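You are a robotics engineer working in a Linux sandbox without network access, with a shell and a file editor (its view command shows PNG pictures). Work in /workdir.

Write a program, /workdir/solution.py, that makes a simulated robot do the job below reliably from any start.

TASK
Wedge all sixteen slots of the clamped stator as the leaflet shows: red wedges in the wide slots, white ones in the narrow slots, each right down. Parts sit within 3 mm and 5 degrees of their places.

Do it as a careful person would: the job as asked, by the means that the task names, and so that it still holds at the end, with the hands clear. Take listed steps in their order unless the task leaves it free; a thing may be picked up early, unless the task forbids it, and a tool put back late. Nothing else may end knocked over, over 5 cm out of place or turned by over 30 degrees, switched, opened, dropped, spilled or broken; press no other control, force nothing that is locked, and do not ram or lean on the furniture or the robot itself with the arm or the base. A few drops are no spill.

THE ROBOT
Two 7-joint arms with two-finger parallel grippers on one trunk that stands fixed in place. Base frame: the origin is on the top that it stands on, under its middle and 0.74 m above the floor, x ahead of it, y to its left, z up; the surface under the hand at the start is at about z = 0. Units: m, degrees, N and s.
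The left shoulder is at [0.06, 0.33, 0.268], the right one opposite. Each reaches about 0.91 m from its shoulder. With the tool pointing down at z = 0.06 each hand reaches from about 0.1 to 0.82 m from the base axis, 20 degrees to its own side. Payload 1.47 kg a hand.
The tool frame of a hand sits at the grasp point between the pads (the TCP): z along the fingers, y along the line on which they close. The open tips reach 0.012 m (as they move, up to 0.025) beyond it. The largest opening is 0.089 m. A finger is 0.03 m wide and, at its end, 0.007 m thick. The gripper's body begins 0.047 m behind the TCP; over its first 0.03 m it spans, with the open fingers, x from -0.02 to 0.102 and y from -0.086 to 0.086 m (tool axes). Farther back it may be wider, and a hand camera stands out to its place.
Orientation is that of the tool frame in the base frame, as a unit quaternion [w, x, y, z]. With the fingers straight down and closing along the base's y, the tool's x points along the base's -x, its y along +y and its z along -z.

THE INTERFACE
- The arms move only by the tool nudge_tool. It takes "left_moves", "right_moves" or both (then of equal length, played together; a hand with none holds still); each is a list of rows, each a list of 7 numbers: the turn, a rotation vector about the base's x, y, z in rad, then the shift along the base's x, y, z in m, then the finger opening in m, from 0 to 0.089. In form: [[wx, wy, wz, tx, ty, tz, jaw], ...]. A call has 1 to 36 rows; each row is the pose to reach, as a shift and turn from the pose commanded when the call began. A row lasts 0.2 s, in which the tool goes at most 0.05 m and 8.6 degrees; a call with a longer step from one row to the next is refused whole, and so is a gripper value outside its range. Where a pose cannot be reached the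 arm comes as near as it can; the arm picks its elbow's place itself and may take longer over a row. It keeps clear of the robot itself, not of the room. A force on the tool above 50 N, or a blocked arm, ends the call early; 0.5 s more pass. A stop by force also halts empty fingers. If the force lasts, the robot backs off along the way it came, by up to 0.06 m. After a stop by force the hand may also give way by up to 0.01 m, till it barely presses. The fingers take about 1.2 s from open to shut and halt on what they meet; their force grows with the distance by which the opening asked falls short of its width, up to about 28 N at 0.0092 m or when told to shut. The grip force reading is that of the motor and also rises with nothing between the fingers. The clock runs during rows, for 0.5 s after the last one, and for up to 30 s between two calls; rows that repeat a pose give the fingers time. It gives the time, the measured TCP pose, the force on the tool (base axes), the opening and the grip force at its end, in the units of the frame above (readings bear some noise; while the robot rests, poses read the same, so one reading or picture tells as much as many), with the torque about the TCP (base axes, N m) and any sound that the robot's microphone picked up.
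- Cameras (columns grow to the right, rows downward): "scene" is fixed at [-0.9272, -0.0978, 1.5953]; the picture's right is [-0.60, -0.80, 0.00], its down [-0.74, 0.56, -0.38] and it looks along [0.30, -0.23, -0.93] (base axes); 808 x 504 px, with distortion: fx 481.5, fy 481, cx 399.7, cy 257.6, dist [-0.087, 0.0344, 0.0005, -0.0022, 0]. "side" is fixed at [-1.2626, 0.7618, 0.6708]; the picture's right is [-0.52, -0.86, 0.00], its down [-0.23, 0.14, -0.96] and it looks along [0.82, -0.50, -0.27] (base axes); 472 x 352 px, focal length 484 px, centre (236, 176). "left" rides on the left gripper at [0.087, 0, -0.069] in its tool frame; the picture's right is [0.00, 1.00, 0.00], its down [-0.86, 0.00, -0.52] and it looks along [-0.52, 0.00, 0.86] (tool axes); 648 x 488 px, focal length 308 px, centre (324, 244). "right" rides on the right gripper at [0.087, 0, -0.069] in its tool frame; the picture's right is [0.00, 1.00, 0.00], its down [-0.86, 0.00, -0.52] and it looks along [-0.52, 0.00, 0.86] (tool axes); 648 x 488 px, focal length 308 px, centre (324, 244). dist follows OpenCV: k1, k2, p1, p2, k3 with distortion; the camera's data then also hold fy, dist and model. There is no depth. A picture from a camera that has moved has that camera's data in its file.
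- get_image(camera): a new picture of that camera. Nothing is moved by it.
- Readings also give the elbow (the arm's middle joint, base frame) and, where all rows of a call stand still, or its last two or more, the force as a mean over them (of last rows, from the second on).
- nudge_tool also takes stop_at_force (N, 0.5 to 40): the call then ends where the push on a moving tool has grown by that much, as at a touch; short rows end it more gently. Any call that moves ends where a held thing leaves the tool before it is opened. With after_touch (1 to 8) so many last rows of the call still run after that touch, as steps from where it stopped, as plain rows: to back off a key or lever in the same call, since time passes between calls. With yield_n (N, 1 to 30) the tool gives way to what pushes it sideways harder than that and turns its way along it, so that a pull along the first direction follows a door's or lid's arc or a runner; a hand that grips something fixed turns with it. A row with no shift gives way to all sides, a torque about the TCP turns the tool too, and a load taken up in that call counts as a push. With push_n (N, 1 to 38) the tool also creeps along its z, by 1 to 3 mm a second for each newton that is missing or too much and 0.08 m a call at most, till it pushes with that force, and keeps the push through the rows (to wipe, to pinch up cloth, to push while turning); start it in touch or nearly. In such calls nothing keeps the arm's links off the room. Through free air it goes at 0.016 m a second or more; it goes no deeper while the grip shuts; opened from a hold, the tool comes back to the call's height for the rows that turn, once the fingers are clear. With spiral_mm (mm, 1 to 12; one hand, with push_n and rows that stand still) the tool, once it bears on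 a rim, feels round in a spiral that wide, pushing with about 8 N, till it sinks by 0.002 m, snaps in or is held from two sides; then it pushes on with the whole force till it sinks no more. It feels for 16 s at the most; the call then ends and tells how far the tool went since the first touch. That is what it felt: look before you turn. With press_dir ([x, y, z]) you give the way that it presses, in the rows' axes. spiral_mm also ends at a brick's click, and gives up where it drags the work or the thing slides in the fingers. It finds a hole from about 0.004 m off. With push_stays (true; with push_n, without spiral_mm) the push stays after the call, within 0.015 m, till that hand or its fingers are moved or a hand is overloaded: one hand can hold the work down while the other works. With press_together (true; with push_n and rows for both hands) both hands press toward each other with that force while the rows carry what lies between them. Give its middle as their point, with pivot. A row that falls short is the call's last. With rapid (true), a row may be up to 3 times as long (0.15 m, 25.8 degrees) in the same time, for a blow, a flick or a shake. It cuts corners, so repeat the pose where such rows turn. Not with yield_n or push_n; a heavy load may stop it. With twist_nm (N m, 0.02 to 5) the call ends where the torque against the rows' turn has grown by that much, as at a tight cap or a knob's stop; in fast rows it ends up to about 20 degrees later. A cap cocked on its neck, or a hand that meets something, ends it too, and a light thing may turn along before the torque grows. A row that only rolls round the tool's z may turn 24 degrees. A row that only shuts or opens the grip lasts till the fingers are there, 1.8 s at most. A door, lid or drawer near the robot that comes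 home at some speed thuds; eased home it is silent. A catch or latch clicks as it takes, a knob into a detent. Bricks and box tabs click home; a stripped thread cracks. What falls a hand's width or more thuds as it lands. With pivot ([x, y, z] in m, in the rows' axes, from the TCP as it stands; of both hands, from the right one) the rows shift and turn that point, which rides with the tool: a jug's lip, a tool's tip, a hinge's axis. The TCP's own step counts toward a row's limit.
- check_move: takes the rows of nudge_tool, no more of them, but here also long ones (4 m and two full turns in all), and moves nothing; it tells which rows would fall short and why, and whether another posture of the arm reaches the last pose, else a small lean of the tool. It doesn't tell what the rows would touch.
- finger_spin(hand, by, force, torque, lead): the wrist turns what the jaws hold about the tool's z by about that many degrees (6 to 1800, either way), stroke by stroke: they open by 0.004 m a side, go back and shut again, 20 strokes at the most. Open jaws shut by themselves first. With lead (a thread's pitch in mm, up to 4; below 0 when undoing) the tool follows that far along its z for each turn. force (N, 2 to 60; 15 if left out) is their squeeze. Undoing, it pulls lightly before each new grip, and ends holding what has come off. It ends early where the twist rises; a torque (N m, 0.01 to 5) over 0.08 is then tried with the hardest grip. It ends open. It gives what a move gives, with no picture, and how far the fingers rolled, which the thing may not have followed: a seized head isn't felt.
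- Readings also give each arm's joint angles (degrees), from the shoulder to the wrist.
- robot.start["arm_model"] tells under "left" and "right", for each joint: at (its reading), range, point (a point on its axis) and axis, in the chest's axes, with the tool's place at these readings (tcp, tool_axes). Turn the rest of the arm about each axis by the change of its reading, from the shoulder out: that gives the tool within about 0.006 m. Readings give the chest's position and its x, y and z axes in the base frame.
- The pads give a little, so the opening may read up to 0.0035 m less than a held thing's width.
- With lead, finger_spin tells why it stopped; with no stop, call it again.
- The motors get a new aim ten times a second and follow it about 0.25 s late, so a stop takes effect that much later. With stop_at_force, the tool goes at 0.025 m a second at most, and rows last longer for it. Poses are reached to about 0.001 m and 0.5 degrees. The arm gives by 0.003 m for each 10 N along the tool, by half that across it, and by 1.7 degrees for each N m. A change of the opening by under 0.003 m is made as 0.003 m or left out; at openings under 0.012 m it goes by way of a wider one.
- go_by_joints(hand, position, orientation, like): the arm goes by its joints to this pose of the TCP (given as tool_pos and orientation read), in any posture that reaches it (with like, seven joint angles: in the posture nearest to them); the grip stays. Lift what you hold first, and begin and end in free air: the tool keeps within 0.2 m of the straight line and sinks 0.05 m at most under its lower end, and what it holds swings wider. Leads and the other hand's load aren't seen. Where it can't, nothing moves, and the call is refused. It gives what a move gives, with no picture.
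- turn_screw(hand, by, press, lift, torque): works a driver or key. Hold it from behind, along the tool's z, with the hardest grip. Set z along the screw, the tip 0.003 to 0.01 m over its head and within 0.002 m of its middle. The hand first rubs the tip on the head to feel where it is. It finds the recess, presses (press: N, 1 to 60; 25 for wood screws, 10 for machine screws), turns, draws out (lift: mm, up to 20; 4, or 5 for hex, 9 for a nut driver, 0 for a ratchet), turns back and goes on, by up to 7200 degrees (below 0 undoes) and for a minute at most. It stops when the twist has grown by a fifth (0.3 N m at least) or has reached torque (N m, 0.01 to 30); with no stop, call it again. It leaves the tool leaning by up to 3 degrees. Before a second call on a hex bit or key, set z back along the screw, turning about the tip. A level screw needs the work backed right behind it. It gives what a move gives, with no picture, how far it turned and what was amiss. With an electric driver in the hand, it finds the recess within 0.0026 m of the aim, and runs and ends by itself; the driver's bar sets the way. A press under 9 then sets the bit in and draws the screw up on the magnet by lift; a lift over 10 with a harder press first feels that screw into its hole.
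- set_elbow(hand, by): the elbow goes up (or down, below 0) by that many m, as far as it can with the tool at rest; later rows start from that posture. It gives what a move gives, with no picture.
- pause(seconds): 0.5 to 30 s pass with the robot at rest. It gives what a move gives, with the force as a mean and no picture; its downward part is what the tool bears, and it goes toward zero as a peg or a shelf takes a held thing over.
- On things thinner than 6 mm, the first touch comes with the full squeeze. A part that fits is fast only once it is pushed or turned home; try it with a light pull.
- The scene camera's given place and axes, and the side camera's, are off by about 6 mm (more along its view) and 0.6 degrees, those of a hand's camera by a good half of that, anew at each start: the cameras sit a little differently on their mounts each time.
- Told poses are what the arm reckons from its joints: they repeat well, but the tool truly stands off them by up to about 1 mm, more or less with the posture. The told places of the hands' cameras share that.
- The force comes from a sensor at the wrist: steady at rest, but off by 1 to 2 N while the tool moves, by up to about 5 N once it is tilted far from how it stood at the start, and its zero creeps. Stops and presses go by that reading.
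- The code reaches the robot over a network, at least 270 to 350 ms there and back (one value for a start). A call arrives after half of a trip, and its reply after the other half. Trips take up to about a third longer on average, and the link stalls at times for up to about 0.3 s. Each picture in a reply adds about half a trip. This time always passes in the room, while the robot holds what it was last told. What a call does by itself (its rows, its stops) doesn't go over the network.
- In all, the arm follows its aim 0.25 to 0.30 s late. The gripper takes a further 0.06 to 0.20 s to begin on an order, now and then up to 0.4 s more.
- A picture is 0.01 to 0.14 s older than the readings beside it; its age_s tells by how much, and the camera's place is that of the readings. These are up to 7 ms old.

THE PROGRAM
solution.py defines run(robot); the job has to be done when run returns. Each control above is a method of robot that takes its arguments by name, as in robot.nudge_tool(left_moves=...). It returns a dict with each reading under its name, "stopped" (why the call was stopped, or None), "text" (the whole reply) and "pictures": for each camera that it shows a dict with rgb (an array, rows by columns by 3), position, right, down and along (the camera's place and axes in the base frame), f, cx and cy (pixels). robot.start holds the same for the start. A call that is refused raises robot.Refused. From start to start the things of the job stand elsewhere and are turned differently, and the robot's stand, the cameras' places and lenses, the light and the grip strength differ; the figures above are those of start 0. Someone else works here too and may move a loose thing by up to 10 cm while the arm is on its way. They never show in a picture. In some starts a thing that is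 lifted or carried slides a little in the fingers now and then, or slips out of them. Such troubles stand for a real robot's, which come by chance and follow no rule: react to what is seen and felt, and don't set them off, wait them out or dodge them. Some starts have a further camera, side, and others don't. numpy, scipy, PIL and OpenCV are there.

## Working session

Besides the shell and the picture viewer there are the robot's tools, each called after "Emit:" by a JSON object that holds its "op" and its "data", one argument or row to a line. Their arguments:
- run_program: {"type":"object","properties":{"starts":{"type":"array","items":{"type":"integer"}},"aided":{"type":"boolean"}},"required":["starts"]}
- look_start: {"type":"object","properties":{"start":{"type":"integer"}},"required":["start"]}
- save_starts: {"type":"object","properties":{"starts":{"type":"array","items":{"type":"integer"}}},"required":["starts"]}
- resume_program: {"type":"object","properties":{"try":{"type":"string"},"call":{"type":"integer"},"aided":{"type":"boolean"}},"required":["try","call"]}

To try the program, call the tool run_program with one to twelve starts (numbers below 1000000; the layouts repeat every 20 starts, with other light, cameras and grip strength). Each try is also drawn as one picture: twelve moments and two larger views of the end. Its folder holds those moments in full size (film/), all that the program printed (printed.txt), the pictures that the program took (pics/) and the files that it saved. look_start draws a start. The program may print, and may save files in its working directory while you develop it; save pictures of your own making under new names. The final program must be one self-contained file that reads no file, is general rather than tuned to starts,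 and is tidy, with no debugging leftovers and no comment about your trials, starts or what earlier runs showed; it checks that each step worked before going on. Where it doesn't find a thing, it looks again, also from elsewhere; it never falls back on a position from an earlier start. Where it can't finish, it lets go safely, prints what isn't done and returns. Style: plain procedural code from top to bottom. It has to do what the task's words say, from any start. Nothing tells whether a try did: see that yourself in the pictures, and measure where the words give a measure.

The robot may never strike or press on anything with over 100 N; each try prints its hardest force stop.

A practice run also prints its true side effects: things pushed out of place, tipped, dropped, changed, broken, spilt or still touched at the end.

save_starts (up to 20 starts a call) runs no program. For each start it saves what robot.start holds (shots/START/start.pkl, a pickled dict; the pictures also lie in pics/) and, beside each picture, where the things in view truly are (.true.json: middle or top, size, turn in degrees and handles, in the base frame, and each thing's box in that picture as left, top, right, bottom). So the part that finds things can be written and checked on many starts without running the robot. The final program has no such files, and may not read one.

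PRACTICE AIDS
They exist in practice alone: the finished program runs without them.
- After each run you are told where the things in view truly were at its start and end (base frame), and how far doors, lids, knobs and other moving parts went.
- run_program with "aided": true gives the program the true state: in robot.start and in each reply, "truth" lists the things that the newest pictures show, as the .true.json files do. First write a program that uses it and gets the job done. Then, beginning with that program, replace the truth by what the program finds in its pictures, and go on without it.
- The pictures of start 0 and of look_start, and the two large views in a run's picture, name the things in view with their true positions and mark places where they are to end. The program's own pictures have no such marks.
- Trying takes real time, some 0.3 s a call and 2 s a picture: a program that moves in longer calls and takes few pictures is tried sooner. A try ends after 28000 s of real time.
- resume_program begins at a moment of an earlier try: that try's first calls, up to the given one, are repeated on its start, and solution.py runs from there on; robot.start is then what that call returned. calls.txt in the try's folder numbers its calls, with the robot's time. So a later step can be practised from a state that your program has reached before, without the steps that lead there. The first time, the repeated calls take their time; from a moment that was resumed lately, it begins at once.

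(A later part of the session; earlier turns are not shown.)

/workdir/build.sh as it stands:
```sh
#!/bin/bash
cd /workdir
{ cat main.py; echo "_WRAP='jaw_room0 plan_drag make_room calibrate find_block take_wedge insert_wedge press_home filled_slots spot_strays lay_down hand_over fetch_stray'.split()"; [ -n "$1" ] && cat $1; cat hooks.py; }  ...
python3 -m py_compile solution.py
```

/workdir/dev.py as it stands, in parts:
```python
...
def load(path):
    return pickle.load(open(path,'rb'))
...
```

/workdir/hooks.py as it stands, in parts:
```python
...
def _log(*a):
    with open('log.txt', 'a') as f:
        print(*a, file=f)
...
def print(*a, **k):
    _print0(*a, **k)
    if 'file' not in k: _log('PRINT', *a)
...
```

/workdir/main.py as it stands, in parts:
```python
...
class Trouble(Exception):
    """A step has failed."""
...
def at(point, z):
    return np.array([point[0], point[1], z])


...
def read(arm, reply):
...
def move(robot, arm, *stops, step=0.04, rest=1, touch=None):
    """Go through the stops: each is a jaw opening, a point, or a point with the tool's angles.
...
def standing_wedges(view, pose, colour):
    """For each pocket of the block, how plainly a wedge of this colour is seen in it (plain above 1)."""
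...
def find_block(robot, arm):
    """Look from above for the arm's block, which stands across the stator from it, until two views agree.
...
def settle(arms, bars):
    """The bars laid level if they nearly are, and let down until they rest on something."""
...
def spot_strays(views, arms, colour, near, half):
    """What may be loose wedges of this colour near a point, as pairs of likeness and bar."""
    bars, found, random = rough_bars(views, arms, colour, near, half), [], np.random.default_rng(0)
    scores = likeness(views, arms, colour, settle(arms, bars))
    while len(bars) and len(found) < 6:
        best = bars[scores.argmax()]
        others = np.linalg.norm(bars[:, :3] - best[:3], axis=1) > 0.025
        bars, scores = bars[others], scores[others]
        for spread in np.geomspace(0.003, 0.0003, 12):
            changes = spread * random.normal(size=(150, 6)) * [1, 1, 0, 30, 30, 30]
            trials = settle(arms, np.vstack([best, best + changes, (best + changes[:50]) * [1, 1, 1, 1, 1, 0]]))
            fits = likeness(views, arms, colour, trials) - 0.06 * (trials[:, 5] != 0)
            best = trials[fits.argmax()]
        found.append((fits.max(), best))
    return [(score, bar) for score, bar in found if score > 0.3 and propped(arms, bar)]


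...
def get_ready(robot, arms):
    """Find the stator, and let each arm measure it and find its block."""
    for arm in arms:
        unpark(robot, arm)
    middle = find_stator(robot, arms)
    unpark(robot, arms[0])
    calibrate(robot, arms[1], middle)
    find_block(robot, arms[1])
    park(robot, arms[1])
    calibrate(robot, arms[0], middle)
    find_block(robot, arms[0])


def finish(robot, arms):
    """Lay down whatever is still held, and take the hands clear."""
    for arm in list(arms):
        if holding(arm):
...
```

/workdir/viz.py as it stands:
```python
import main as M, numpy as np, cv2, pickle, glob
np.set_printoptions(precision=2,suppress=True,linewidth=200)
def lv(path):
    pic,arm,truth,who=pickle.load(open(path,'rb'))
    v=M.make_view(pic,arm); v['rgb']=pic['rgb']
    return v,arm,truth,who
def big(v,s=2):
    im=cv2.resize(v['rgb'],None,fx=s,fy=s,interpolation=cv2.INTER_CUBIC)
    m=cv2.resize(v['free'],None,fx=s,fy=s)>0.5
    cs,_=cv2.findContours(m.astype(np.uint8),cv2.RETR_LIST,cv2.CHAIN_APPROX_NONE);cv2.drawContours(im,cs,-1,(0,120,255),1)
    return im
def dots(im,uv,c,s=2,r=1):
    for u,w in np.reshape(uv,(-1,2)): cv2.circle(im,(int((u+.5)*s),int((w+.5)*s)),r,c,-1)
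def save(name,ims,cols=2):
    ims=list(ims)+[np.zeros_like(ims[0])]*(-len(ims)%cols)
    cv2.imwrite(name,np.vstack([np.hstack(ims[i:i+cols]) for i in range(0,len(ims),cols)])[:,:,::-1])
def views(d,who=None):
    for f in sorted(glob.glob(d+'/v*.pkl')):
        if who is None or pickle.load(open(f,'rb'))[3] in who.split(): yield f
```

```bash
cd /workdir; ./story 024_start44 | awk '/DROP white/{c=1} c' | head -50; echo ======; ./story 024_start45 | awk '/DROP white/{c=1} c' | head -40
```

```text
DROP white 0.36 [ 0.2096 -0.103 0.16 ]
 truth [('wide', [0.188, 0.053, 0.052], -79.0, 180), ('narr', [0.19, -0.127, 0.02], -89.0, 90)]
 plan [ 0.2075 -0.1275 3.1534] 0.016 0.013 offset [0.018 0. ]
567 1581.2 nudge l pick_up<pick_up [0.2075, -0.1274, 0.0433] F [-0.6, -0.6, 0.2] w 0.016 : touch
570 1588.1 nudge l pick_up<pick_up [0.2072, -0.1271, 0.1599] F [-0.7, -0.9, -0.7] w 0.0059 
584 1632.2 nudge r hand_over [0.4133, -0.1597, 0.3583] F [0.8, -0.1, 0.1] w 0.0 : the held thing left the tool
 hand_over -> None
 truth [('wide', [0.188, 0.053, 0.052], -79.0, 180)]
 truth [('wide', [0.188, 0.053, 0.052], -79.0, 180), ('narr', [0.406, -0.052, 0.005], -171.0, 90)]
 truth [('wide', [0.188, 0.053, 0.052], -79.0, 180)]
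 truth [('wide', [0.188, 0.053, 0.052], -79.0, 180), ('narr', [0.406, -0.052, 0.005], -171.0, 90)]
 truth [('wide', [0.188, 0.053, 0.052], -79.0, 180)]
 truth [('wide', [0.188, 0.053, 0.052], -79.0, 180), ('narr', [0.406, -0.052, 0.005], -171.0, 90)]
 truth [('wide', [0.188, 0.053, 0.052], -79.0, 180)]
 truth [('wide', [0.188, 0.053, 0.052], -79.0, 180), ('narr', [0.406, -0.052, 0.005], -171.0, 90)]
 truth [('wide', [0.188, 0.053, 0.052], -79.0, 180)]
 truth [('wide', [0.188, 0.053, 0.052], -79.0, 180), ('narr', [0.406, -0.052, 0.005], -171.0, 90)]
 truth [('wide', [0.188, 0.053, 0.052], -79.0, 180)]
 truth [('wide', [0.188, 0.053, 0.052], -79.0, 180), ('narr', [0.406, -0.052, 0.005], -171.0, 90)]
 truth [('wide', [0.188, 0.053, 0.052], -79.0, 180)]
DROP in slot True
 truth [('wide', [0.188, 0.053, 0.052], -79.0, 180), ('narr', [0.406, -0.052, 0.005], -171.0, 90)]
 truth [('wide', [0.188, 0.053, 0.052], -79.0, 180)]
 truth [('wide', [0.188, 0.053, 0.052], -79.0, 180), ('narr', [0.406, -0.052, 0.005], -171.0, 90)]
 truth [('wide', [0.188, 0.053, 0.052], -79.0, 180)]
 truth [('wide', [0.188, 0.053, 0.052], -79.0, 180), ('narr', [0.406, -0.052, 0.005], -171.0, 90)]
 truth [('wide', [0.188, 0.053, 0.052], -79.0, 180)]
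 truth [('wide', [0.188, 0.053, 0.052], -79.0, 180), ('narr', [0.406, -0.052, 0.005], -171.0, 90)]
 truth [('wide', [0.188, 0.053, 0.052], -79.0, 180)]
 truth [('wide', [0.188, 0.053, 0.052], -79.0, 180), ('narr', [0.406, -0.052, 0.005], -171.0, 90)]
 truth [('wide', [0.188, 0.053, 0.052], -79.0, 180)]
 truth [('wide', [0.188, 0.053, 0.052], -79.0, 180), ('narr', [0.406, -0.052, 0.005], -171.0, 90)]
 truth [('wide', [0.188, 0.053, 0.052], -79.0, 180)]
 truth [('wide', [0.188, 0.053, 0.052], -79.0, 180), ('narr', [0.406, -0.052, 0.005], -171.0, 90)]
 truth [('wide', [0.188, 0.053, 0.052], -79.0, 180)]
 truth [('wide', [0.188, 0.053, 0.052], -79.0, 180), ('narr', [0.406, -0.052, 0.005], -171.0, 90)]
 truth [('wide', [0.188, 0.053, 0.052], -79.0, 180)]
 truth [('wide', [0.188, 0.053, 0.052], -79.0, 180), ('narr', [0.406, -0.052, 0.005], -171.0, 90)]
 truth [('wide', [0.188, 0.053, 0.052], -79.0, 180)]
 truth [('wide', [0.188, 0.053, 0.052], -79.0, 180), ('narr', [0.406, -0.052, 0.005], -171.0, 90)]
 truth [('wide', [0.188, 0.053, 0.052], -79.0, 180)]
 truth [('wide', [0.188, 0.053, 0.052], -79.0, 180), ('narr', [0.406, -0.052, 0.005], -171.0, 90)]
 truth [('wide', [0.188, 0.053, 0.052], -79.0, 180)]
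 truth [('wide', [0.188, 0.053, 0.052], -79.0, 180), ('narr', [0.406, -0.052, 0.005], -171.0, 90)]
 truth [('wide', [0.188, 0.053, 0.052], -79.0, 180)]
 truth [('wide', [0.188, 0.053, 0.052], -79.0, 180), ('narr', [0.406, -0.052, 0.005], -171.0, 90)]
 truth [('wide', [0.188, 0.053, 0.052], -79.0, 180)]
 truth [('wide', [0.188, 0.053, 0.052], -79.0, 180), ('narr', [0.406, -0.052, 0.005], -171.0, 90)]
 truth [('wide', [0.188, 0.053, 0.052], -79.0, 180)]
 truth [('wide', [0.188, 0.053, 0.052], -79.0, 180), ('narr', [0.406, -0.052, 0.005], -171.0, 90)]
======
DROP white 0.67 [ 0.33 -0.044 0.16 ]
 truth [('narr', [0.384, -0.008, 0.02], 174.0, 90)]
DROP in slot True
PRINT All eight red wedges are in and down.
PRINT Not done: 1 of the white wedges.
```

```bash
cd /workdir && cat > t34.py <<'E'
from viz import *
import re
from multiprocessing import Pool
def one(run):
    L=open(run+'/log.txt').read().split('\n'); out=[]; n=None; k=0
    for l in L:
        m=re.match(r'(\d+) image (\w+) survey<find_block',l)
        if m: n=int(m.group(1))
        m=re.match(r'\s+block \[([^\]]*)\] (\w+)',l)
        if m and k<2:
            k+=1
            v=lv(f'{run}/v{n:04d}.pkl')[0]; pose=np.array(m.group(1).split(),float)
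            s={c:M.standing_wedges(v,pose,c) for c in ('red','white')}; c=m.group(2); o='red' if c=='white' else 'white'
            out.append((c,round(float(s[c].mean()),2),round(float(s[c].max()),2),round(float(s[o].mean()),2),n,run))
    return out
if __name__=='__main__':
    R=sum(Pool(2).map(one,sorted(glob.glob('runs/02[234]_*'))),[])
    for c in ('red','white'):
        r=[x for x in R if x[0]==c]
        print(c,len(r),'own mean min',sorted(x[1] for x in r)[:5],'own max min',sorted(x[2] for x in r)[:5],'other max',sorted(x[3] for x in r)[-5:],'call',sorted(x[4] for x in r)[-5:])
E
python3 t34.py; python3 - <<'E'
import ast,re
src=open('/workdir/main.py').read(); t=ast.parse(src)
names=[n.name for n in t.body if isinstance(n,(ast.FunctionDef,ast.ClassDef))]+[x.id for n in t.body if isinstance(n,ast.Assign) for tt in n.targets for x in ast.walk(tt) if isinstance(x,ast.Name)]
print([n for n in names if len(re.findall(r'\b'+n+r'\b',src))<2])
E
```

```text
red 36 own mean min [0.92, 1.17, 1.17, 1.18, 1.54] own max min [1.93, 2.39, 2.42, 2.87, 2.89] other max [-1.97, -1.7, -1.19, -1.18, -1.01] call [47, 49, 49, 51, 51]
white 36 own mean min [0.81, 0.92, 1.03, 1.05, 1.06] own max min [1.63, 1.64, 1.67, 1.79, 1.88] other max [-0.13, -0.13, -0.13, -0.12, -0.1] call [26, 28, 28, 30, 30]
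[]
```

```bash
cd /workdir && python3 - <<'E'
s=open('main.py').read()
def rep(a,b):
    global s
    assert s.count(a)==1,(s.count(a),a)
    s=s.replace(a,b)
rep("""    find_block(robot, arms[0])


def finish""","""    find_block(robot, arms[0])
    if arms[0]['colour'] == arms[1]['colour']:
        raise Trouble('the red wedges cannot be told from the white ones')


def finish""")
rep('''    """What may be loose wedges of this colour near a point, as pairs of likeness and bar."""''',
    '''    """What may be loose wedges of this colour near a point, as pairs of likeness and bar. Level bars are favoured."""''')
rep("""            trials = settle(arms, np.vstack([best, best + changes, (best + changes[:50]) * [1, 1, 1, 1, 1, 0]]))
""","""            levelled = (best + changes[:50]) * [1, 1, 1, 1, 1, 0]
            trials = settle(arms, np.vstack([best, best + changes, levelled]))
""")
open('main.py','w').write(s)
E
awk 'length>120' main.py; cp main.py solution.py; python3 -m py_compile solution.py; grep -nE "truth|open\(|pickle|print" solution.py; sed -n '/^def fetch_stray/,/^def grasp_yaw/p' solution.py; md5sum solution.py
```

```text
1043:            print('Trouble:', trouble)
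1081:        print('Stopped:', trouble)
1085:        print('The hands could not be taken clear:', trouble)
1088:        print(f'Not done: {left} of the {colour} wedges.' if left else f'All eight {colour} wedges are in and down.')
def fetch_stray(robot, arms, owner, bar, tried):
    """Take up a fallen wedge, or make room to. If it is caught by its end, pass it to the other hand."""
    colour, tries = owner['colour'], times_tried(tried, bar)
    tried.append(bar[:3])
    take_over(robot, arms, arms[not OWN_ROOM < np.linalg.norm(at(bar, 0.0) - arms[0]['shoulder']) < 0.65])
    arm = arms[0]
    found = spot_strays(look_round(robot, arm, bar), arms, colour, bar, 0.04)
    if not found:
        return
    bar = max(found, key=lambda pair: pair[0])[1]
    straight = plan_grasps(arms, bar, colour, STRAIGHT)
    grasps = straight + plan_grasps(arms, bar, colour, ASKEW)
    cramped = not grasps or (tries == 2 if len(straight) > 2 else tries % 2 == 0)
    if (cramped and make_room(robot, arms, owner, bar)) or not grasps:
        return
    pose, opening, tips = grasps[tries * (tries - 1) % len(grasps)]
    arm['hang'], arm['offset'] = None, local(pose, bar)
    pick_up(robot, arm, pose, opening, tips)
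    if holding(arm):
        tried.pop()
        if by_its_end(pose, bar) and arm['width'] < WEDGE_WIDTH[colour] + 0.002:
            hand_over(robot, *arms)


# ---------------------------------------------------------------- the job

def grasp_yaw(arm, point, yaw):
ed46468904f794821fb6ddf826b5529b  solution.py
```

Emit:
{"op": "run_program", "data": {
  "starts": [100,101,102,103,104,105,106,107,108,109]
}}

```text
start 100: the program ran to its end; ended at 623 s after 233 calls; force stops 0; side effects: none; picture: runs/025_start100/film.png
truly, at the start (base frame, m): wide wedge middle [0.19, 0.153, 0.026], turned -94.0 degrees; wide wedge middle [0.187, 0.115, 0.026], turned -94.0 degrees; narrow wedge middle [0.207, -0.216, 0.026], turned -112.0 degrees; narrow wedge middle [0.193, -0.251, 0.026], turned -112.0 degrees; wide wedge middle [0.225, 0.15, 0.026], turned -94.0 degrees; wide wedge middle [0.223, 0.112, 0.026], turned -94.0 degrees; narrow wedge middle [0.241, -0.229, 0.026], turned -112.0 degrees; narrow wedge middle [0.227, -0.264, 0.026], turned -112.0 degrees; wide wedge middle [0.261, 0.148, 0.026], turned -94.0 degrees; wide wedge middle [0.259, 0.11, 0.026], turned -94.0 degrees; narrow wedge middle [0.274, -0.242, 0.026], turned -112.0 degrees; narrow wedge middle [0.26, -0.278, 0.026], turned -112.0 degrees; wide wedge middle [0.297, 0.145, 0.026], turned -94.0 degrees; wide wedge middle [0.295, 0.107, 0.026], turned -94.0 degrees; narrow wedge middle [0.308, -0.255, 0.026], turned -112.0 degrees; narrow wedge middle [0.294, -0.291, 0.026], turned -112.0 degrees
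truly, at the end (base frame, m): wide wedge middle [0.312, -0.097, 0.052], turned -101.0 degrees; wide wedge middle [0.268, -0.127, 0.052], turned -9.0 degrees; narrow wedge middle [0.254, -0.121, 0.052], turned -34.0 degrees; narrow wedge middle [0.306, -0.11, 0.052], turned 54.0 degrees; wide wedge middle [0.283, -0.127, 0.052], turned 11.0 degrees; wide wedge middle [0.238, -0.083, 0.052], turned -101.0 degrees; narrow wedge middle [0.244, -0.111, 0.052], turned -56.0 degrees; narrow wedge middle [0.296, -0.121, 0.052], turned -147.0 degrees; wide wedge middle [0.238, -0.097, 0.052], turned -79.0 degrees; wide wedge middle [0.268, -0.053, 0.052], turned 11.0 degrees; narrow wedge middle [0.254, -0.059, 0.052], turned -146.0 degrees; narrow wedge middle [0.244, -0.069, 0.052], turned -124.0 degrees; wide wedge middle [0.282, -0.053, 0.052], turned -11.0 degrees; wide wedge middle [0.312, -0.083, 0.052], turned -79.0 degrees; narrow wedge middle [0.306, -0.069, 0.052], turned -56.0 degrees; narrow wedge middle [0.296, -0.059, 0.052], turned -33.0 degrees
All eight red wedges are in and down.
All eight white wedges are in and down.

start 101: the program ran to its end; ended at 675 s after 240 calls; force stops 0; side effects: none; picture: runs/025_start101/film.png
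truly, at the start (base frame, m): wide wedge middle [0.257, 0.187, 0.026], turned -109.0 degrees; wide wedge middle [0.245, 0.151, 0.026], turned -109.0 degrees; wide wedge middle [0.291, 0.176, 0.026], turned -109.0 degrees; wide wedge middle [0.279, 0.14, 0.026], turned -109.0 degrees; narrow wedge middle [0.214, -0.206, 0.026], turned -127.0 degrees; narrow wedge middle [0.191, -0.237, 0.026], turned -127.0 degrees; wide wedge middle [0.325, 0.164, 0.026], turned -109.0 degrees; wide wedge middle [0.313, 0.128, 0.026], turned -109.0 degrees; narrow wedge middle [0.22, -0.258, 0.026], turned -127.0 degrees; wide wedge middle [0.359, 0.153, 0.026], turned -109.0 degrees; wide wedge middle [0.347, 0.117, 0.026], turned -109.0 degrees; narrow wedge middle [0.272, -0.249, 0.026], turned -127.0 degrees; narrow wedge middle [0.249, -0.28, 0.026], turned -127.0 degrees; wide wedge block middle [0.302, 0.152, 0.009], turned -109.0 degrees; stator leaflet middle [0.462, -0.157, 0.133], turned -89.0 degrees; spinner nut middle [0.252, 0.272, 0.012], turned -90.0 degrees
truly, at the end (base frame, m): wide wedge middle [0.312, -0.047, 0.052], turned -101.0 degrees; wide wedge middle [0.282, -0.076, 0.052], turned 12.0 degrees; narrow wedge middle [0.244, -0.061, 0.052], turned 124.0 degrees; narrow wedge middle [0.306, -0.06, 0.052], turned 57.0 degrees; wide wedge middle [0.268, -0.077, 0.052], turned -11.0 degrees; wide wedge middle [0.238, -0.047, 0.052], turned -79.0 degrees; narrow wedge middle [0.254, -0.009, 0.052], turned 34.0 degrees; narrow wedge middle [0.296, -0.071, 0.052], turned 33.0 degrees; wide wedge middle [0.238, -0.032, 0.052], turned -101.0 degrees; wide wedge middle [0.268, -0.003, 0.052], turned 11.0 degrees; narrow wedge middle [0.296, -0.009, 0.052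], turned -34.0 degrees; narrow wedge middle [0.254, -0.071, 0.052], turned 147.0 degrees; wide wedge middle [0.282, -0.003, 0.052], turned -12.0 degrees; wide wedge middle [0.312, -0.032, 0.052], turned -79.0 degrees; narrow wedge middle [0.306, -0.019, 0.052], turned -55.0 degrees; narrow wedge middle [0.244, -0.019, 0.052], turned -124.0 degrees
All eight red wedges are in and down.
All eight white wedges are in and down.

start 102: the program ran to its end; ended at 615 s after 238 calls; force stops 0; side effects: none; picture: runs/025_start102/film.png
truly, at the start (base frame, m): wide wedge middle [0.169, 0.203, 0.026], turned -117.0 degrees; wide wedge middle [0.152, 0.169, 0.026], turned -117.0 degrees; wide wedge middle [0.201, 0.187, 0.026], turned -117.0 degrees; wide wedge middle [0.184, 0.153, 0.026], turned -117.0 degrees; wide wedge middle [0.234, 0.171, 0.026], turned -117.0 degrees; wide wedge middle [0.216, 0.137, 0.026], turned -117.0 degrees; wide wedge middle [0.266, 0.155, 0.026], turned -117.0 degrees; wide wedge middle [0.249, 0.121, 0.026], turned -117.0 degrees; narrow wedge middle [0.245, -0.201, 0.026], turned -83.0 degrees; narrow wedge middle [0.25, -0.239, 0.026], turned -83.0 degrees; stator leaflet middle [0.509, -0.143, 0.133], turned -88.0 degrees; wide wedge block middle [0.209, 0.162, 0.009], turned -117.0 degrees; spinner nut middle [0.252, 0.272, 0.012], turned -90.0 degrees; narrow wedge block middle [0.194, -0.227, 0.009], turned -83.0 degrees; small thumb nut middle [0.195, 0.287, 0.007], turned -90.0 degrees; fan impeller middle [0.352, 0.365, 0.011], turned -90.0 degrees
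truly, at the end (base frame, m): wide wedge middle [0.311, -0.047, 0.052], turned -101.0 degrees; wide wedge middle [0.282, -0.077, 0.052], turned 12.0 degrees; narrow wedge middle [0.296, -0.071, 0.052], turned -148.0 degrees; narrow wedge middle [0.306, -0.06, 0.052], turned -124.0 degrees; wide wedge middle [0.268, -0.077, 0.052], turned -11.0 degrees; wide wedge middle [0.239, -0.047, 0.052], turned -79.0 degrees; narrow wedge middle [0.244, -0.061, 0.052], turned -60.0 degrees; narrow wedge middle [0.254, -0.071, 0.052], turned -34.0 degrees; wide wedge middle [0.239, -0.033, 0.052], turned -101.0 degrees; wide wedge middle [0.268, -0.003, 0.052], turned 12.0 degrees; narrow wedge middle [0.255, -0.009, 0.052], turned -146.0 degrees; narrow wedge middle [0.244, -0.019, 0.052], turned -122.0 degrees; wide wedge middle [0.282, -0.003, 0.052], turned -11.0 degrees; wide wedge middle [0.312, -0.032, 0.052], turned -79.0 degrees; narrow wedge middle [0.306, -0.019, 0.052], turned -56.0 degrees; narrow wedge middle [0.296, -0.009, 0.052], turned -36.0 degrees
All eight red wedges are in and down.
All eight white wedges are in and down.

start 103: the program ran to its end; ended at 632 s after 236 calls; force stops 0; side effects: none; picture: runs/025_start103/film.png
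truly, at the start (base frame, m): wide wedge middle [0.266, 0.124, 0.026], turned -89.0 degrees; wide wedge middle [0.267, 0.086, 0.026], turned -89.0 degrees; narrow wedge middle [0.277, -0.199, 0.026], turned -109.0 degrees; narrow wedge middle [0.264, -0.235, 0.026], turned -109.0 degrees; wide wedge middle [0.302, 0.125, 0.026], turned -89.0 degrees; wide wedge middle [0.303, 0.087, 0.026], turned -89.0 degrees; narrow wedge middle [0.311, -0.211, 0.026], turned -109.0 degrees; narrow wedge middle [0.298, -0.247, 0.026], turned -109.0 degrees; stator leaflet middle [0.572, -0.011, 0.133], turned -82.0 degrees; wide wedge block middle [0.248, 0.104, 0.009], turned -89.0 degrees; narrow wedge block middle [0.253, -0.211, 0.009], turned -109.0 degrees; spinner nut middle [0.302, 0.272, 0.012], turned -90.0 degrees; small thumb nut middle [0.245, 0.287, 0.007], turned -90.0 degrees; drive collar middle [0.298, 0.33, 0.005], turned -90.0 degrees; fan impeller middle [0.402, 0.365, 0.011], turned -90.0 degrees; small thumb nut middle [0.245, 0.335, 0.007], turned -90.0 degrees
truly, at the end (base frame, m): wide wedge middle [0.362, -0.047, 0.052], turned -101.0 degrees; wide wedge middle [0.318, -0.077, 0.052], turned -10.0 degrees; narrow wedge middle [0.304, -0.071, 0.052], turned -34.0 degrees; narrow wedge middle [0.356, -0.061, 0.052], turned 56.0 degrees; wide wedge middle [0.332, -0.076, 0.052], turned 11.0 degrees; wide wedge middle [0.289, -0.033, 0.052], turned -101.0 degrees; narrow wedge middle [0.294, -0.019, 0.052], turned -124.0 degrees; narrow wedge middle [0.346, -0.071, 0.052], turned -145.0 degrees; wide wedge middle [0.288, -0.047, 0.052], turned -79.0 degrees; wide wedge middle [0.333, -0.003, 0.052], turned -11.0 degrees; narrow wedge middle [0.346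, -0.009, 0.052], turned -34.0 degrees; narrow wedge middle [0.294, -0.06, 0.052], turned -56.0 degrees; wide wedge middle [0.318, -0.003, 0.052], turned 11.0 degrees; wide wedge middle [0.361, -0.032, 0.052], turned -79.0 degrees; narrow wedge middle [0.356, -0.019, 0.052], turned -56.0 degrees; narrow wedge middle [0.304, -0.009, 0.052], turned -147.0 degrees
All eight red wedges are in and down.
All eight white wedges are in and down.

start 104: the program ran to its end; ended at 628 s after 233 calls; force stops 0; side effects: none; picture: runs/025_start104/film.png
truly, at the start (base frame, m): stator leaflet middle [0.444, 0.109, 0.133], turned -103.0 degrees; fan impeller middle [0.302, 0.465, 0.011], turned -90.0 degrees; spinner nut middle [0.202, 0.372, 0.012], turned -90.0 degrees; wide wedge block middle [0.208, 0.261, 0.009], turned -117.0 degrees; fan motor leaflet middle [0.484, 0.63, 0.133], turned -90.0 degrees; motor rotor middle [0.175, 0.505, 0.065], turned -90.0 degrees; rotor block middle [0.175, 0.505, 0.013], turned -90.0 degrees
truly, at the end (base frame, m): wide wedge middle [0.232, 0.024, 0.052], turned 11.0 degrees; wide wedge middle [0.262, 0.052, 0.052], turned -100.0 degrees; narrow wedge middle [0.204, 0.091, 0.052], turned -146.0 degrees; narrow wedge middle [0.246, 0.029, 0.052], turned 34.0 degrees; wide wedge middle [0.188, 0.053, 0.052], turned -78.0 degrees; wide wedge middle [0.218, 0.023, 0.052], turned -11.0 degrees; narrow wedge middle [0.194, 0.081, 0.052], turned -124.0 degrees; narrow wedge middle [0.256, 0.039, 0.052], turned 57.0 degrees; wide wedge middle [0.218, 0.097, 0.052], turned 12.0 degrees; wide wedge middle [0.189, 0.067, 0.052], turned -101.0 degrees; narrow wedge middle [0.246, 0.091, 0.052],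 turned -32.0 degrees; narrow wedge middle [0.204, 0.029, 0.052], turned -33.0 degrees; wide wedge middle [0.262, 0.067, 0.052], turned -80.0 degrees; wide wedge middle [0.232, 0.097, 0.052], turned -12.0 degrees; narrow wedge middle [0.256, 0.081, 0.052], turned -53.0 degrees; narrow wedge middle [0.194, 0.039, 0.052], turned -56.0 degrees
All eight red wedges are in and down.
All eight white wedges are in and down.

start 105: the program ran to its end; ended at 646 s after 234 calls; force stops 0; side effects: none; picture: runs/025_start105/film.png
truly, at the start (base frame, m): narrow wedge middle [0.331, -0.162, 0.026], turned -86.0 degrees; narrow wedge middle [0.333, -0.2, 0.026], turned -86.0 degrees; narrow wedge middle [0.366, -0.159, 0.026], turned -86.0 degrees; narrow wedge middle [0.369, -0.197, 0.026], turned -86.0 degrees; wide wedge middle [0.226, 0.174, 0.026], turned -79.0 degrees; narrow wedge middle [0.402, -0.157, 0.026], turned -86.0 degrees; narrow wedge middle [0.405, -0.195, 0.026], turned -86.0 degrees; wide wedge middle [0.254, 0.219, 0.026], turned -79.0 degrees; wide wedge middle [0.261, 0.181, 0.026], turned -79.0 degrees; narrow wedge middle [0.438, -0.154, 0.026], turned -86.0 degrees; narrow wedge middle [0.441, -0.192, 0.026], turned -86.0 degrees; narrow wedge block middle [0.386, -0.177, 0.009], turned -86.0 degrees; stator leaflet middle [0.597, -0.039, 0.133], turned -85.0 degrees; wide wedge block middle [0.204, 0.19, 0.009], turned -79.0 degrees; spinner nut middle [0.302, 0.322, 0.012], turned -90.0 degrees; small thumb nut middle [0.245, 0.337, 0.007], turned -90.0 degrees
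truly, at the end (base frame, m): wide wedge middle [0.362, 0.003, 0.052], turned 79.0 degrees; wide wedge middle [0.318, -0.027, 0.052], turned 168.0 degrees; narrow wedge middle [0.346, -0.021, 0.052], turned -145.0 degrees; narrow wedge middle [0.356, -0.011, 0.052], turned -122.0 degrees; wide wedge middle [0.332, -0.027, 0.052], turned -169.0 degrees; wide wedge middle [0.288, 0.017, 0.052], turned -103.0 degrees; narrow wedge middle [0.294, -0.011, 0.052], turned -55.0 degrees; narrow wedge middle [0.304, -0.021, 0.052], turned -34.0 degrees; wide wedge middle [0.288, 0.003, 0.052], turned -79.0 degrees; wide wedge middle [0.332, 0.047, 0.052], turned -11.0 degrees; narrow wedge middle [0.304, 0.041, 0.052], turned -147.0 degrees; narrow wedge middle [0.294, 0.031, 0.052], turned -121.0 degrees; wide wedge middle [0.317, 0.047, 0.052], turned 12.0 degrees; wide wedge middle [0.362, 0.017, 0.052], turned -79.0 degrees; narrow wedge middle [0.356, 0.031, 0.052], turned -53.0 degrees; narrow wedge middle [0.346, 0.041, 0.052], turned -34.0 degrees
All eight red wedges are in and down.
All eight white wedges are in and down.

start 106: the program ran to its end; ended at 592 s after 224 calls; force stops 0; side effects: none; picture: runs/025_start106/film.png
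truly, at the start (base frame, m): wide wedge middle [0.261, 0.22, 0.026], turned -99.0 degrees; wide wedge middle [0.256, 0.183, 0.026], turned -99.0 degrees; wide wedge middle [0.297, 0.215, 0.026], turned -99.0 degrees; wide wedge middle [0.291, 0.177, 0.026], turned -99.0 degrees; wide wedge middle [0.332, 0.209, 0.026], turned -99.0 degrees; wide wedge middle [0.327, 0.172, 0.026], turned -99.0 degrees; narrow wedge middle [0.233, -0.11, 0.026], turned -99.0 degrees; narrow wedge middle [0.228, -0.147, 0.026], turned -99.0 degrees; wide wedge middle [0.368, 0.204, 0.026], turned -99.0 degrees; wide wedge middle [0.362, 0.167, 0.026], turned -99.0 degrees; narrow wedge middle [0.269, -0.115, 0.026], turned -99.0 degrees; narrow wedge middle [0.263, -0.153, 0.026], turned -99.0 degrees; stator leaflet middle [0.553, 0.013, 0.133], turned -82.0 degrees; narrow wedge block middle [0.213, -0.126, 0.009], turned -99.0 degrees; wide wedge block middle [0.312, 0.193, 0.009], turned -99.0 degrees; spinner nut middle [0.302, 0.322, 0.012], turned -90.0 degrees
truly, at the end (base frame, m): wide wedge middle [0.362, 0.003, 0.052], turned -100.0 degrees; wide wedge middle [0.332, -0.026, 0.052], turned 11.0 degrees; narrow wedge middle [0.294, -0.011, 0.052], turned -58.0 degrees; narrow wedge middle [0.356, -0.011, 0.052], turned -120.0 degrees; wide wedge middle [0.318, -0.026, 0.052], turned -11.0 degrees; wide wedge middle [0.288, 0.003, 0.052], turned -79.0 degrees; narrow wedge middle [0.294, 0.031, 0.052], turned -125.0 degrees; narrow wedge middle [0.346, -0.021, 0.052], turned -147.0 degrees; wide wedge middle [0.288, 0.017, 0.052], turned -102.0 degrees; wide wedge middle [0.317, 0.047, 0.052], turned 11.0 degrees; narrow wedge middle [0.346, 0.041, 0.052], turned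 -32.0 degrees; narrow wedge middle [0.304, -0.021, 0.052], turned -34.0 degrees; wide wedge middle [0.332, 0.047, 0.052], turned -13.0 degrees; wide wedge middle [0.362, 0.018, 0.052], turned -79.0 degrees; narrow wedge middle [0.356, 0.031, 0.052], turned -56.0 degrees; narrow wedge middle [0.304, 0.041, 0.052], turned -147.0 degrees
All eight red wedges are in and down.
All eight white wedges are in and down.

start 107: the program ran to its end; ended at 1415 s after 519 calls; force stops 0; side effects: none; picture: runs/025_start107/film.png
truly, at the start (base frame, m): wide wedge middle [0.229, 0.226, 0.026], turned -78.0 degrees; wide wedge middle [0.237, 0.189, 0.026], turned -78.0 degrees; wide wedge middle [0.264, 0.233, 0.026], turned -78.0 degrees; wide wedge middle [0.272, 0.196, 0.026], turned -78.0 degrees; wide wedge middle [0.3, 0.24, 0.026], turned -78.0 degrees; wide wedge middle [0.307, 0.203, 0.026], turned -78.0 degrees; narrow wedge middle [0.229, -0.133, 0.026], turned -98.0 degrees; wide wedge middle [0.335, 0.247, 0.026], turned -78.0 degrees; wide wedge middle [0.343, 0.21, 0.026], turned -78.0 degrees; narrow wedge middle [0.264, -0.138, 0.026], turned -98.0 degrees; narrow wedge middle [0.259, -0.176, 0.026], turned -98.0 degrees; stator leaflet middle [0.524, -0.1, 0.133], turned -91.0 degrees; wide wedge block middle [0.286, 0.218, 0.009], turned -78.0 degrees; narrow wedge block middle [0.208, -0.149, 0.009], turned -98.0 degrees; spinner nut middle [0.302, 0.322, 0.012], turned -90.0 degrees; small thumb nut middle [0.245, 0.337, 0.007], turned -90.0 degrees
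truly, at the end (base frame, m): wide wedge middle [0.361, 0.003, 0.052], turned -101.0 degrees; wide wedge middle [0.318, -0.027, 0.052], turned -10.0 degrees; narrow wedge middle [0.294, -0.011, 0.052], turned -57.0 degrees; narrow wedge middle [0.356, -0.011, 0.052], turned 58.0 degrees; wide wedge middle [0.332, -0.026, 0.052], turned 11.0 degrees; wide wedge middle [0.288, 0.003, 0.052], turned -77.0 degrees; narrow wedge middle [0.294, 0.031, 0.052], turned -124.0 degrees; narrow wedge middle [0.346, -0.021, 0.052], turned -146.0 degrees; wide wedge middle [0.288, 0.018, 0.052], turned -101.0 degrees; wide wedge middle [0.318, 0.047, 0.052], turned 10.0 degrees; narrow wedge middle [0.346, 0.041, 0.052], turned -33.0 degrees; narrow wedge middle [0.304, -0.021, 0.052], turned -33.0 degrees; wide wedge middle [0.332, 0.047, 0.052], turned -12.0 degrees; wide wedge middle [0.361, 0.018, 0.052], turned -79.0 degrees; narrow wedge middle [0.356, 0.031, 0.052], turned -56.0 degrees; narrow wedge middle [0.304, 0.041, 0.052], turned -146.0 degrees
All eight red wedges are in and down.
All eight white wedges are in and down.

start 108: the program ran to its end; ended at 608 s after 229 calls; force stops 0; side effects: none; picture: runs/025_start108/film.png
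truly, at the start (base frame, m): narrow wedge middle [0.233, -0.189, 0.026], turned -66.0 degrees; narrow wedge middle [0.248, -0.224, 0.026], turned -66.0 degrees; wide wedge middle [0.23, 0.163, 0.026], turned -83.0 degrees; narrow wedge middle [0.266, -0.175, 0.026], turned -66.0 degrees; narrow wedge middle [0.281, -0.209, 0.026], turned -66.0 degrees; wide wedge middle [0.261, 0.205, 0.026], turned -83.0 degrees; wide wedge middle [0.266, 0.168, 0.026], turned -83.0 degrees; narrow wedge middle [0.314, -0.195, 0.026], turned -66.0 degrees; wide wedge middle [0.296, 0.21, 0.026], turned -83.0 degrees; wide wedge middle [0.301, 0.172, 0.026], turned -83.0 degrees; narrow wedge middle [0.332, -0.145, 0.026], turned -66.0 degrees; narrow wedge middle [0.347, -0.18, 0.026], turned -66.0 degrees; stator leaflet middle [0.546, 0.065, 0.133], turned -86.0 degrees; spinner nut middle [0.302, 0.322, 0.012], turned -90.0 degrees; narrow wedge block middle [0.29, -0.185, 0.009], turned -66.0 degrees; wide wedge block middle [0.245, 0.184, 0.009], turned -83.0 degrees
truly, at the end (base frame, m): wide wedge middle [0.362, 0.003, 0.052], turned -101.0 degrees; wide wedge middle [0.318, -0.026, 0.052], turned -11.0 degrees; narrow wedge middle [0.346, -0.021, 0.052], turned -143.0 degrees; narrow wedge middle [0.356, -0.011, 0.052], turned -123.0 degrees; wide wedge middle [0.332, -0.026, 0.052], turned 11.0 degrees; wide wedge middle [0.288, 0.018, 0.052], turned -101.0 degrees; narrow wedge middle [0.294, -0.011, 0.052], turned -56.0 degrees; narrow wedge middle [0.304, -0.021, 0.052], turned -35.0 degrees; wide wedge middle [0.288, 0.003, 0.052], turned -79.0 degrees; wide wedge middle [0.318, 0.047, 0.052], turned 11.0 degrees; narrow wedge middle [0.304, 0.041, 0.052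], turned -146.0 degrees; narrow wedge middle [0.294, 0.031, 0.052], turned -124.0 degrees; wide wedge middle [0.333, 0.047, 0.052], turned -11.0 degrees; wide wedge middle [0.362, 0.018, 0.052], turned -79.0 degrees; narrow wedge middle [0.356, 0.031, 0.052], turned -58.0 degrees; narrow wedge middle [0.346, 0.041, 0.052], turned -34.0 degrees
All eight red wedges are in and down.
All eight white wedges are in and down.

start 109: the program ran to its end; ended at 613 s after 228 calls; force stops 0; side effects: none; picture: runs/025_start109/film.png
truly, at the start (base frame, m): narrow wedge middle [0.269, -0.225, 0.026], turned -71.0 degrees; narrow wedge middle [0.282, -0.261, 0.026], turned -71.0 degrees; narrow wedge middle [0.303, -0.214, 0.026], turned -71.0 degrees; narrow wedge middle [0.316, -0.25, 0.026], turned -71.0 degrees; wide wedge middle [0.205, 0.131, 0.026], turned -126.0 degrees; wide wedge middle [0.183, 0.1, 0.026], turned -126.0 degrees; narrow wedge middle [0.337, -0.202, 0.026], turned -71.0 degrees; narrow wedge middle [0.35, -0.238, 0.026], turned -71.0 degrees; wide wedge middle [0.235, 0.109, 0.026], turned -126.0 degrees; wide wedge middle [0.212, 0.079, 0.026], turned -126.0 degrees; narrow wedge middle [0.371, -0.19, 0.026], turned -71.0 degrees; narrow wedge middle [0.384, -0.226, 0.026], turned -71.0 degrees; narrow wedge block middle [0.327, -0.226, 0.009], turned -71.0 degrees; stator leaflet middle [0.532, 0.036, 0.133], turned -95.0 degrees; wide wedge block middle [0.18, 0.126, 0.009], turned -126.0 degrees; spinner nut middle [0.302, 0.272, 0.012], turned -90.0 degrees
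truly, at the end (base frame, m): wide wedge middle [0.362, -0.047, 0.052], turned -100.0 degrees; wide wedge middle [0.332, -0.077, 0.052], turned 11.0 degrees; narrow wedge middle [0.346, -0.071, 0.052], turned -147.0 degrees; narrow wedge middle [0.356, -0.061, 0.052], turned -126.0 degrees; wide wedge middle [0.318, -0.077, 0.052], turned -11.0 degrees; wide wedge middle [0.289, -0.047, 0.052], turned -79.0 degrees; narrow wedge middle [0.294, -0.061, 0.052], turned -56.0 degrees; narrow wedge middle [0.304, -0.071, 0.052], turned -33.0 degrees; wide wedge middle [0.289, -0.033, 0.052], turned -101.0 degrees; wide wedge middle [0.317, -0.003, 0.052], turned 11.0 degrees; narrow wedge middle [0.304, -0.009, 0.052], turned -146.0 degrees; narrow wedge middle [0.294, -0.019, 0.052], turned -122.0 degrees; wide wedge middle [0.332, -0.003, 0.052], turned -11.0 degrees; wide wedge middle [0.362, -0.032, 0.052], turned -79.0 degrees; narrow wedge middle [0.356, -0.019, 0.052], turned -56.0 degrees; narrow wedge middle [0.346, -0.009, 0.052], turned -31.0 degrees
All eight red wedges are in and down.
All eight white wedges are in and down.
```

```bash
cd /workdir && ls runs/025_start107 | head; cat > t35.py <<'E'
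import pickle,glob,numpy as np,collections
E={'w':[],'n':[]};TL={'w':[],'n':[]};P=[]
for run in sorted(glob.glob('runs/02[234]_*')+glob.glob('runs/01[359]_*')):
    best={}
    for f in sorted(glob.glob(run+'/v*.pkl'))[-6:]:
        pic,arm,truth,who=pickle.load(open(f,'rb'))
        if who=='filled_slots' and truth: best=(truth,arm)
    if not best: continue
    truth,arm=best
    W=[t for t in truth if t['name'].endswith('wedge') and abs(t['centre'][2]-0.052)<0.003 and (t['tilt']<10 or t['tilt']>170)]
    c=np.round(np.array(arm['stator'][:2])/0.005)*0.005
    for t in W:
        d=np.array(t['centre'][:2])-c; a=np.degrees(np.arctan2(d[1],d[0])); k=round((a-11.25)/22.5); nom=11.25+22.5*k
        e=(t['yaw']-(nom+90)+90)%180-90
        E[t['name'][0]].append((round(abs(e),2),run[5:])); TL[t['name'][0]].append(min(t['tilt'],180-t['tilt']))
        P.append(np.linalg.norm(d-0.0372*np.array([np.cos(np.radians(nom)),np.sin(np.radians(nom))])))
for k in E:
    print(k,len(E[k]),sorted(collections.Counter(round(e[0]) for e in E[k]).items()),sorted(E[k])[-6:],collections.Counter(TL[k]))
print(max(P)); print(W[0])
E
python3 t35.py
```

```text
calls.txt
film
film.png
pics
printed.txt
solution.py
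w 305 [(0, 217), (1, 67), (2, 17), (3, 4)] [(2.25, '024_start44'), (2.25, '024_start57'), (2.75, '022_start30'), (2.75, '024_start51'), (2.75, '024_start54'), (3.25, '019_start10')] Counter({0: 300, 1: 5})
n 304 [(0, 168), (1, 89), (2, 31), (3, 11), (4, 4), (5, 1)] [(3.25, '024_start56'), (3.75, '024_start54'), (4.25, '019_start10'), (4.25, '022_start23'), (4.25, '024_start23'), (4.75, '022_start34')] Counter({0: 291, 1: 13})
0.0011199173899327343
{'name': 'wide wedge', 'centre': [0.312, -0.047, 0.052], 'size': [0.008, 0.003, 0.052], 'yaw': -101.0, 'tilt': 0, 'foot_top_z': [0.026, 0.078]}
```

```bash
cd /workdir && cp main.py main_v6.py && cat > x8.py <<'E'
def _errs(robot, arm):
    truth = robot.get_image(camera=arm['name']).get('truth') or []
    c = np.round(np.array(arm['stator'][:2]) / 0.005) * 0.005; out = {}
    for t in truth:
        if t['name'].endswith('wedge') and t['centre'][2] > 0.045 and t['centre'][2] < 0.1:
            d = np.array(t['centre'][:2]) - c; k = round((np.degrees(np.arctan2(d[1], d[0])) - 11.25) / 22.5)
            s = round((11.25 + 22.5 * k - np.degrees(arm['stator'][2]) - 11.25) / 22.5) % 16
            out[s] = ((t['yaw'] - (11.25 + 22.5 * k + 90) + 90) % 180 - 90, t['centre'][2])
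    return out
_ph0 = press_home
def press_home(robot, arm, slot):
    z = arm['aim'][2]
    a = _errs(robot, arm)
    r = _ph0(robot, arm, slot)
    f = arm['force'].tolist()
    move(robot, arm, at(arm['aim'], z))
    b = _errs(robot, arm)
    _log('YAW', (slot, a, b, f))
    return r
E
./build.sh x8.py
```

```text
(no output)
```

Emit:
{"op": "run_program", "data": {
  "starts": [34,54,106,102],
  "aided": true
}}

```text
start 34: the program ran to its end; ended at 692 s after 286 calls; force stops 0; side effects: none; picture: runs/026_start34/film.png
truly, at the start (base frame, m): wide wedge middle [0.163, 0.264, 0.026], turned -103.0 degrees; wide wedge middle [0.154, 0.227, 0.026], turned -103.0 degrees; narrow wedge middle [0.186, -0.187, 0.026], turned -94.0 degrees; narrow wedge middle [0.183, -0.225, 0.026], turned -94.0 degrees; wide wedge middle [0.198, 0.256, 0.026], turned -103.0 degrees; wide wedge middle [0.189, 0.219, 0.026], turned -103.0 degrees; narrow wedge middle [0.221, -0.189, 0.026], turned -94.0 degrees; narrow wedge middle [0.219, -0.227, 0.026], turned -94.0 degrees; wide wedge middle [0.233, 0.248, 0.026], turned -103.0 degrees; wide wedge middle [0.225, 0.211, 0.026], turned -103.0 degrees; narrow wedge middle [0.257, -0.192, 0.026], turned -94.0 degrees; narrow wedge middle [0.255, -0.23, 0.026], turned -94.0 degrees; wide wedge middle [0.268, 0.24, 0.026], turned -103.0 degrees; wide wedge middle [0.26, 0.203, 0.026], turned -103.0 degrees; narrow wedge middle [0.293, -0.195, 0.026], turned -94.0 degrees; narrow wedge middle [0.291, -0.232, 0.026], turned -94.0 degrees
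truly, at the end (base frame, m): wide wedge middle [0.262, 0.003, 0.052], turned -101.0 degrees; wide wedge middle [0.233, -0.027, 0.052], turned 11.0 degrees; narrow wedge middle [0.204, -0.021, 0.052], turned -34.0 degrees; narrow wedge middle [0.256, -0.011, 0.052], turned 57.0 degrees; wide wedge middle [0.218, -0.027, 0.052], turned -10.0 degrees; wide wedge middle [0.188, 0.003, 0.052], turned -79.0 degrees; narrow wedge middle [0.194, -0.011, 0.052], turned -56.0 degrees; narrow wedge middle [0.246, -0.021, 0.052], turned -148.0 degrees; wide wedge middle [0.188, 0.018, 0.052], turned -101.0 degrees; wide wedge middle [0.218, 0.047, 0.052], turned 11.0 degrees; narrow wedge middle [0.204, 0.041, 0.052], turned -146.0 degrees; narrow wedge middle [0.194, 0.031, 0.052], turned -125.0 degrees; wide wedge middle [0.232, 0.047, 0.052], turned -11.0 degrees; wide wedge middle [0.262, 0.017, 0.052], turned -79.0 degrees; narrow wedge middle [0.256, 0.031, 0.052], turned -57.0 degrees; narrow wedge middle [0.246, 0.041, 0.052], turned -31.0 degrees
All eight red wedges are in and down.
All eight white wedges are in and down.

start 54: the program ran to its end; ended at 670 s after 282 calls; force stops 0; side effects: none; picture: runs/026_start54/film.png
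truly, at the start (base frame, m): narrow wedge middle [0.293, -0.195, 0.026], turned -94.0 degrees; narrow wedge middle [0.291, -0.232, 0.026], turned -94.0 degrees; stator leaflet middle [0.468, 0.043, 0.133], turned -97.0 degrees; narrow wedge block middle [0.238, -0.21, 0.009], turned -94.0 degrees; fan impeller middle [0.302, 0.415, 0.011], turned -90.0 degrees; wide wedge block middle [0.211, 0.233, 0.009], turned -103.0 degrees; fan motor leaflet middle [0.483, 0.58, 0.133], turned -90.0 degrees; motor rotor middle [0.175, 0.455, 0.065], turned -90.0 degrees; rotor block middle [0.175, 0.455, 0.013], turned -90.0 degrees
truly, at the end (base frame, m): wide wedge middle [0.262, 0.003, 0.052], turned -102.0 degrees; wide wedge middle [0.232, -0.027, 0.052], turned 13.0 degrees; narrow wedge middle [0.204, -0.021, 0.052], turned -33.0 degrees; narrow wedge middle [0.256, -0.011, 0.052], turned 57.0 degrees; wide wedge middle [0.218, -0.027, 0.052], turned -12.0 degrees; wide wedge middle [0.188, 0.003, 0.052], turned -77.0 degrees; narrow wedge middle [0.194, -0.011, 0.052], turned -56.0 degrees; narrow wedge middle [0.246, -0.021, 0.052], turned -145.0 degrees; wide wedge middle [0.188, 0.017, 0.052], turned -102.0 degrees; wide wedge middle [0.218, 0.047, 0.052], turned 12.0 degrees; narrow wedge middle [0.204, 0.041, 0.052], turned -146.0 degrees; narrow wedge middle [0.194, 0.031, 0.052], turned -123.0 degrees; wide wedge middle [0.232, 0.047, 0.052], turned -11.0 degrees; wide wedge middle [0.262, 0.017, 0.052], turned -80.0 degrees; narrow wedge middle [0.256, 0.031, 0.052], turned -56.0 degrees; narrow wedge middle [0.246, 0.041, 0.052], turned -34.0 degrees
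All eight red wedges are in and down.
All eight white wedges are in and down.

start 106: the program ran to its end; ended at 627 s after 272 calls; force stops 0; side effects: none; picture: runs/026_start106/film.png
truly, at the start (base frame, m): wide wedge middle [0.261, 0.22, 0.026], turned -99.0 degrees; wide wedge middle [0.256, 0.183, 0.026], turned -99.0 degrees; wide wedge middle [0.297, 0.215, 0.026], turned -99.0 degrees; wide wedge middle [0.291, 0.177, 0.026], turned -99.0 degrees; wide wedge middle [0.332, 0.209, 0.026], turned -99.0 degrees; wide wedge middle [0.327, 0.172, 0.026], turned -99.0 degrees; narrow wedge middle [0.233, -0.11, 0.026], turned -99.0 degrees; narrow wedge middle [0.228, -0.147, 0.026], turned -99.0 degrees; wide wedge middle [0.368, 0.204, 0.026], turned -99.0 degrees; wide wedge middle [0.362, 0.167, 0.026], turned -99.0 degrees; narrow wedge middle [0.269, -0.115, 0.026], turned -99.0 degrees; narrow wedge middle [0.263, -0.153, 0.026], turned -99.0 degrees; stator leaflet middle [0.553, 0.013, 0.133], turned -82.0 degrees; narrow wedge block middle [0.213, -0.126, 0.009], turned -99.0 degrees; wide wedge block middle [0.312, 0.193, 0.009], turned -99.0 degrees; spinner nut middle [0.302, 0.322, 0.012], turned -90.0 degrees
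truly, at the end (base frame, m): wide wedge middle [0.362, 0.003, 0.052], turned -101.0 degrees; wide wedge middle [0.332, -0.026, 0.052], turned 11.0 degrees; narrow wedge middle [0.294, -0.011, 0.052], turned -57.0 degrees; narrow wedge middle [0.356, -0.011, 0.052], turned -127.0 degrees; wide wedge middle [0.318, -0.027, 0.052], turned -12.0 degrees; wide wedge middle [0.289, 0.003, 0.052], turned -79.0 degrees; narrow wedge middle [0.294, 0.031, 0.052], turned -125.0 degrees; narrow wedge middle [0.346, -0.021, 0.052], turned -144.0 degrees; wide wedge middle [0.288, 0.017, 0.052], turned -100.0 degrees; wide wedge middle [0.318, 0.047, 0.052], turned 12.0 degrees; narrow wedge middle [0.346, 0.041, 0.052], turned -34.0 degrees; narrow wedge middle [0.304, -0.021, 0.052], turned -32.0 degrees; wide wedge middle [0.332, 0.047, 0.052], turned -11.0 degrees; wide wedge middle [0.362, 0.018, 0.052], turned -80.0 degrees; narrow wedge middle [0.356, 0.031, 0.052], turned -56.0 degrees; narrow wedge middle [0.304, 0.041, 0.052], turned -147.0 degrees
All eight red wedges are in and down.
All eight white wedges are in and down.

start 102: the program ran to its end; ended at 650 s after 285 calls; force stops 0; side effects: none; picture: runs/026_start102/film.png
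truly, at the start (base frame, m): wide wedge middle [0.169, 0.203, 0.026], turned -117.0 degrees; wide wedge middle [0.152, 0.169, 0.026], turned -117.0 degrees; wide wedge middle [0.201, 0.187, 0.026], turned -117.0 degrees; wide wedge middle [0.184, 0.153, 0.026], turned -117.0 degrees; wide wedge middle [0.234, 0.171, 0.026], turned -117.0 degrees; wide wedge middle [0.216, 0.137, 0.026], turned -117.0 degrees; wide wedge middle [0.266, 0.155, 0.026], turned -117.0 degrees; wide wedge middle [0.249, 0.121, 0.026], turned -117.0 degrees; narrow wedge middle [0.245, -0.201, 0.026], turned -83.0 degrees; narrow wedge middle [0.25, -0.239, 0.026], turned -83.0 degrees; stator leaflet middle [0.509, -0.143, 0.133], turned -88.0 degrees; wide wedge block middle [0.209, 0.162, 0.009], turned -117.0 degrees; spinner nut middle [0.252, 0.272, 0.012], turned -90.0 degrees; narrow wedge block middle [0.194, -0.227, 0.009], turned -83.0 degrees; small thumb nut middle [0.195, 0.287, 0.007], turned -90.0 degrees; fan impeller middle [0.352, 0.365, 0.011], turned -90.0 degrees
truly, at the end (base frame, m): wide wedge middle [0.312, -0.047, 0.052], turned -102.0 degrees; wide wedge middle [0.283, -0.077, 0.052], turned 11.0 degrees; narrow wedge middle [0.296, -0.071, 0.052], turned -147.0 degrees; narrow wedge middle [0.306, -0.061, 0.052], turned -127.0 degrees; wide wedge middle [0.268, -0.077, 0.052], turned -13.0 degrees; wide wedge middle [0.238, -0.047, 0.052], turned -79.0 degrees; narrow wedge middle [0.244, -0.061, 0.052], turned -56.0 degrees; narrow wedge middle [0.254, -0.071, 0.052], turned -33.0 degrees; wide wedge middle [0.238, -0.032, 0.052], turned -101.0 degrees; wide wedge middle [0.268, -0.003, 0.052], turned 12.0 degrees; narrow wedge middle [0.254, -0.009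, 0.052], turned -147.0 degrees; narrow wedge middle [0.244, -0.019, 0.052], turned -124.0 degrees; wide wedge middle [0.282, -0.003, 0.052], turned -12.0 degrees; wide wedge middle [0.312, -0.033, 0.052], turned -78.0 degrees; narrow wedge middle [0.306, -0.019, 0.052], turned -56.0 degrees; narrow wedge middle [0.296, -0.009, 0.052], turned -34.0 degrees
All eight red wedges are in and down.
All eight white wedges are in and down.
```

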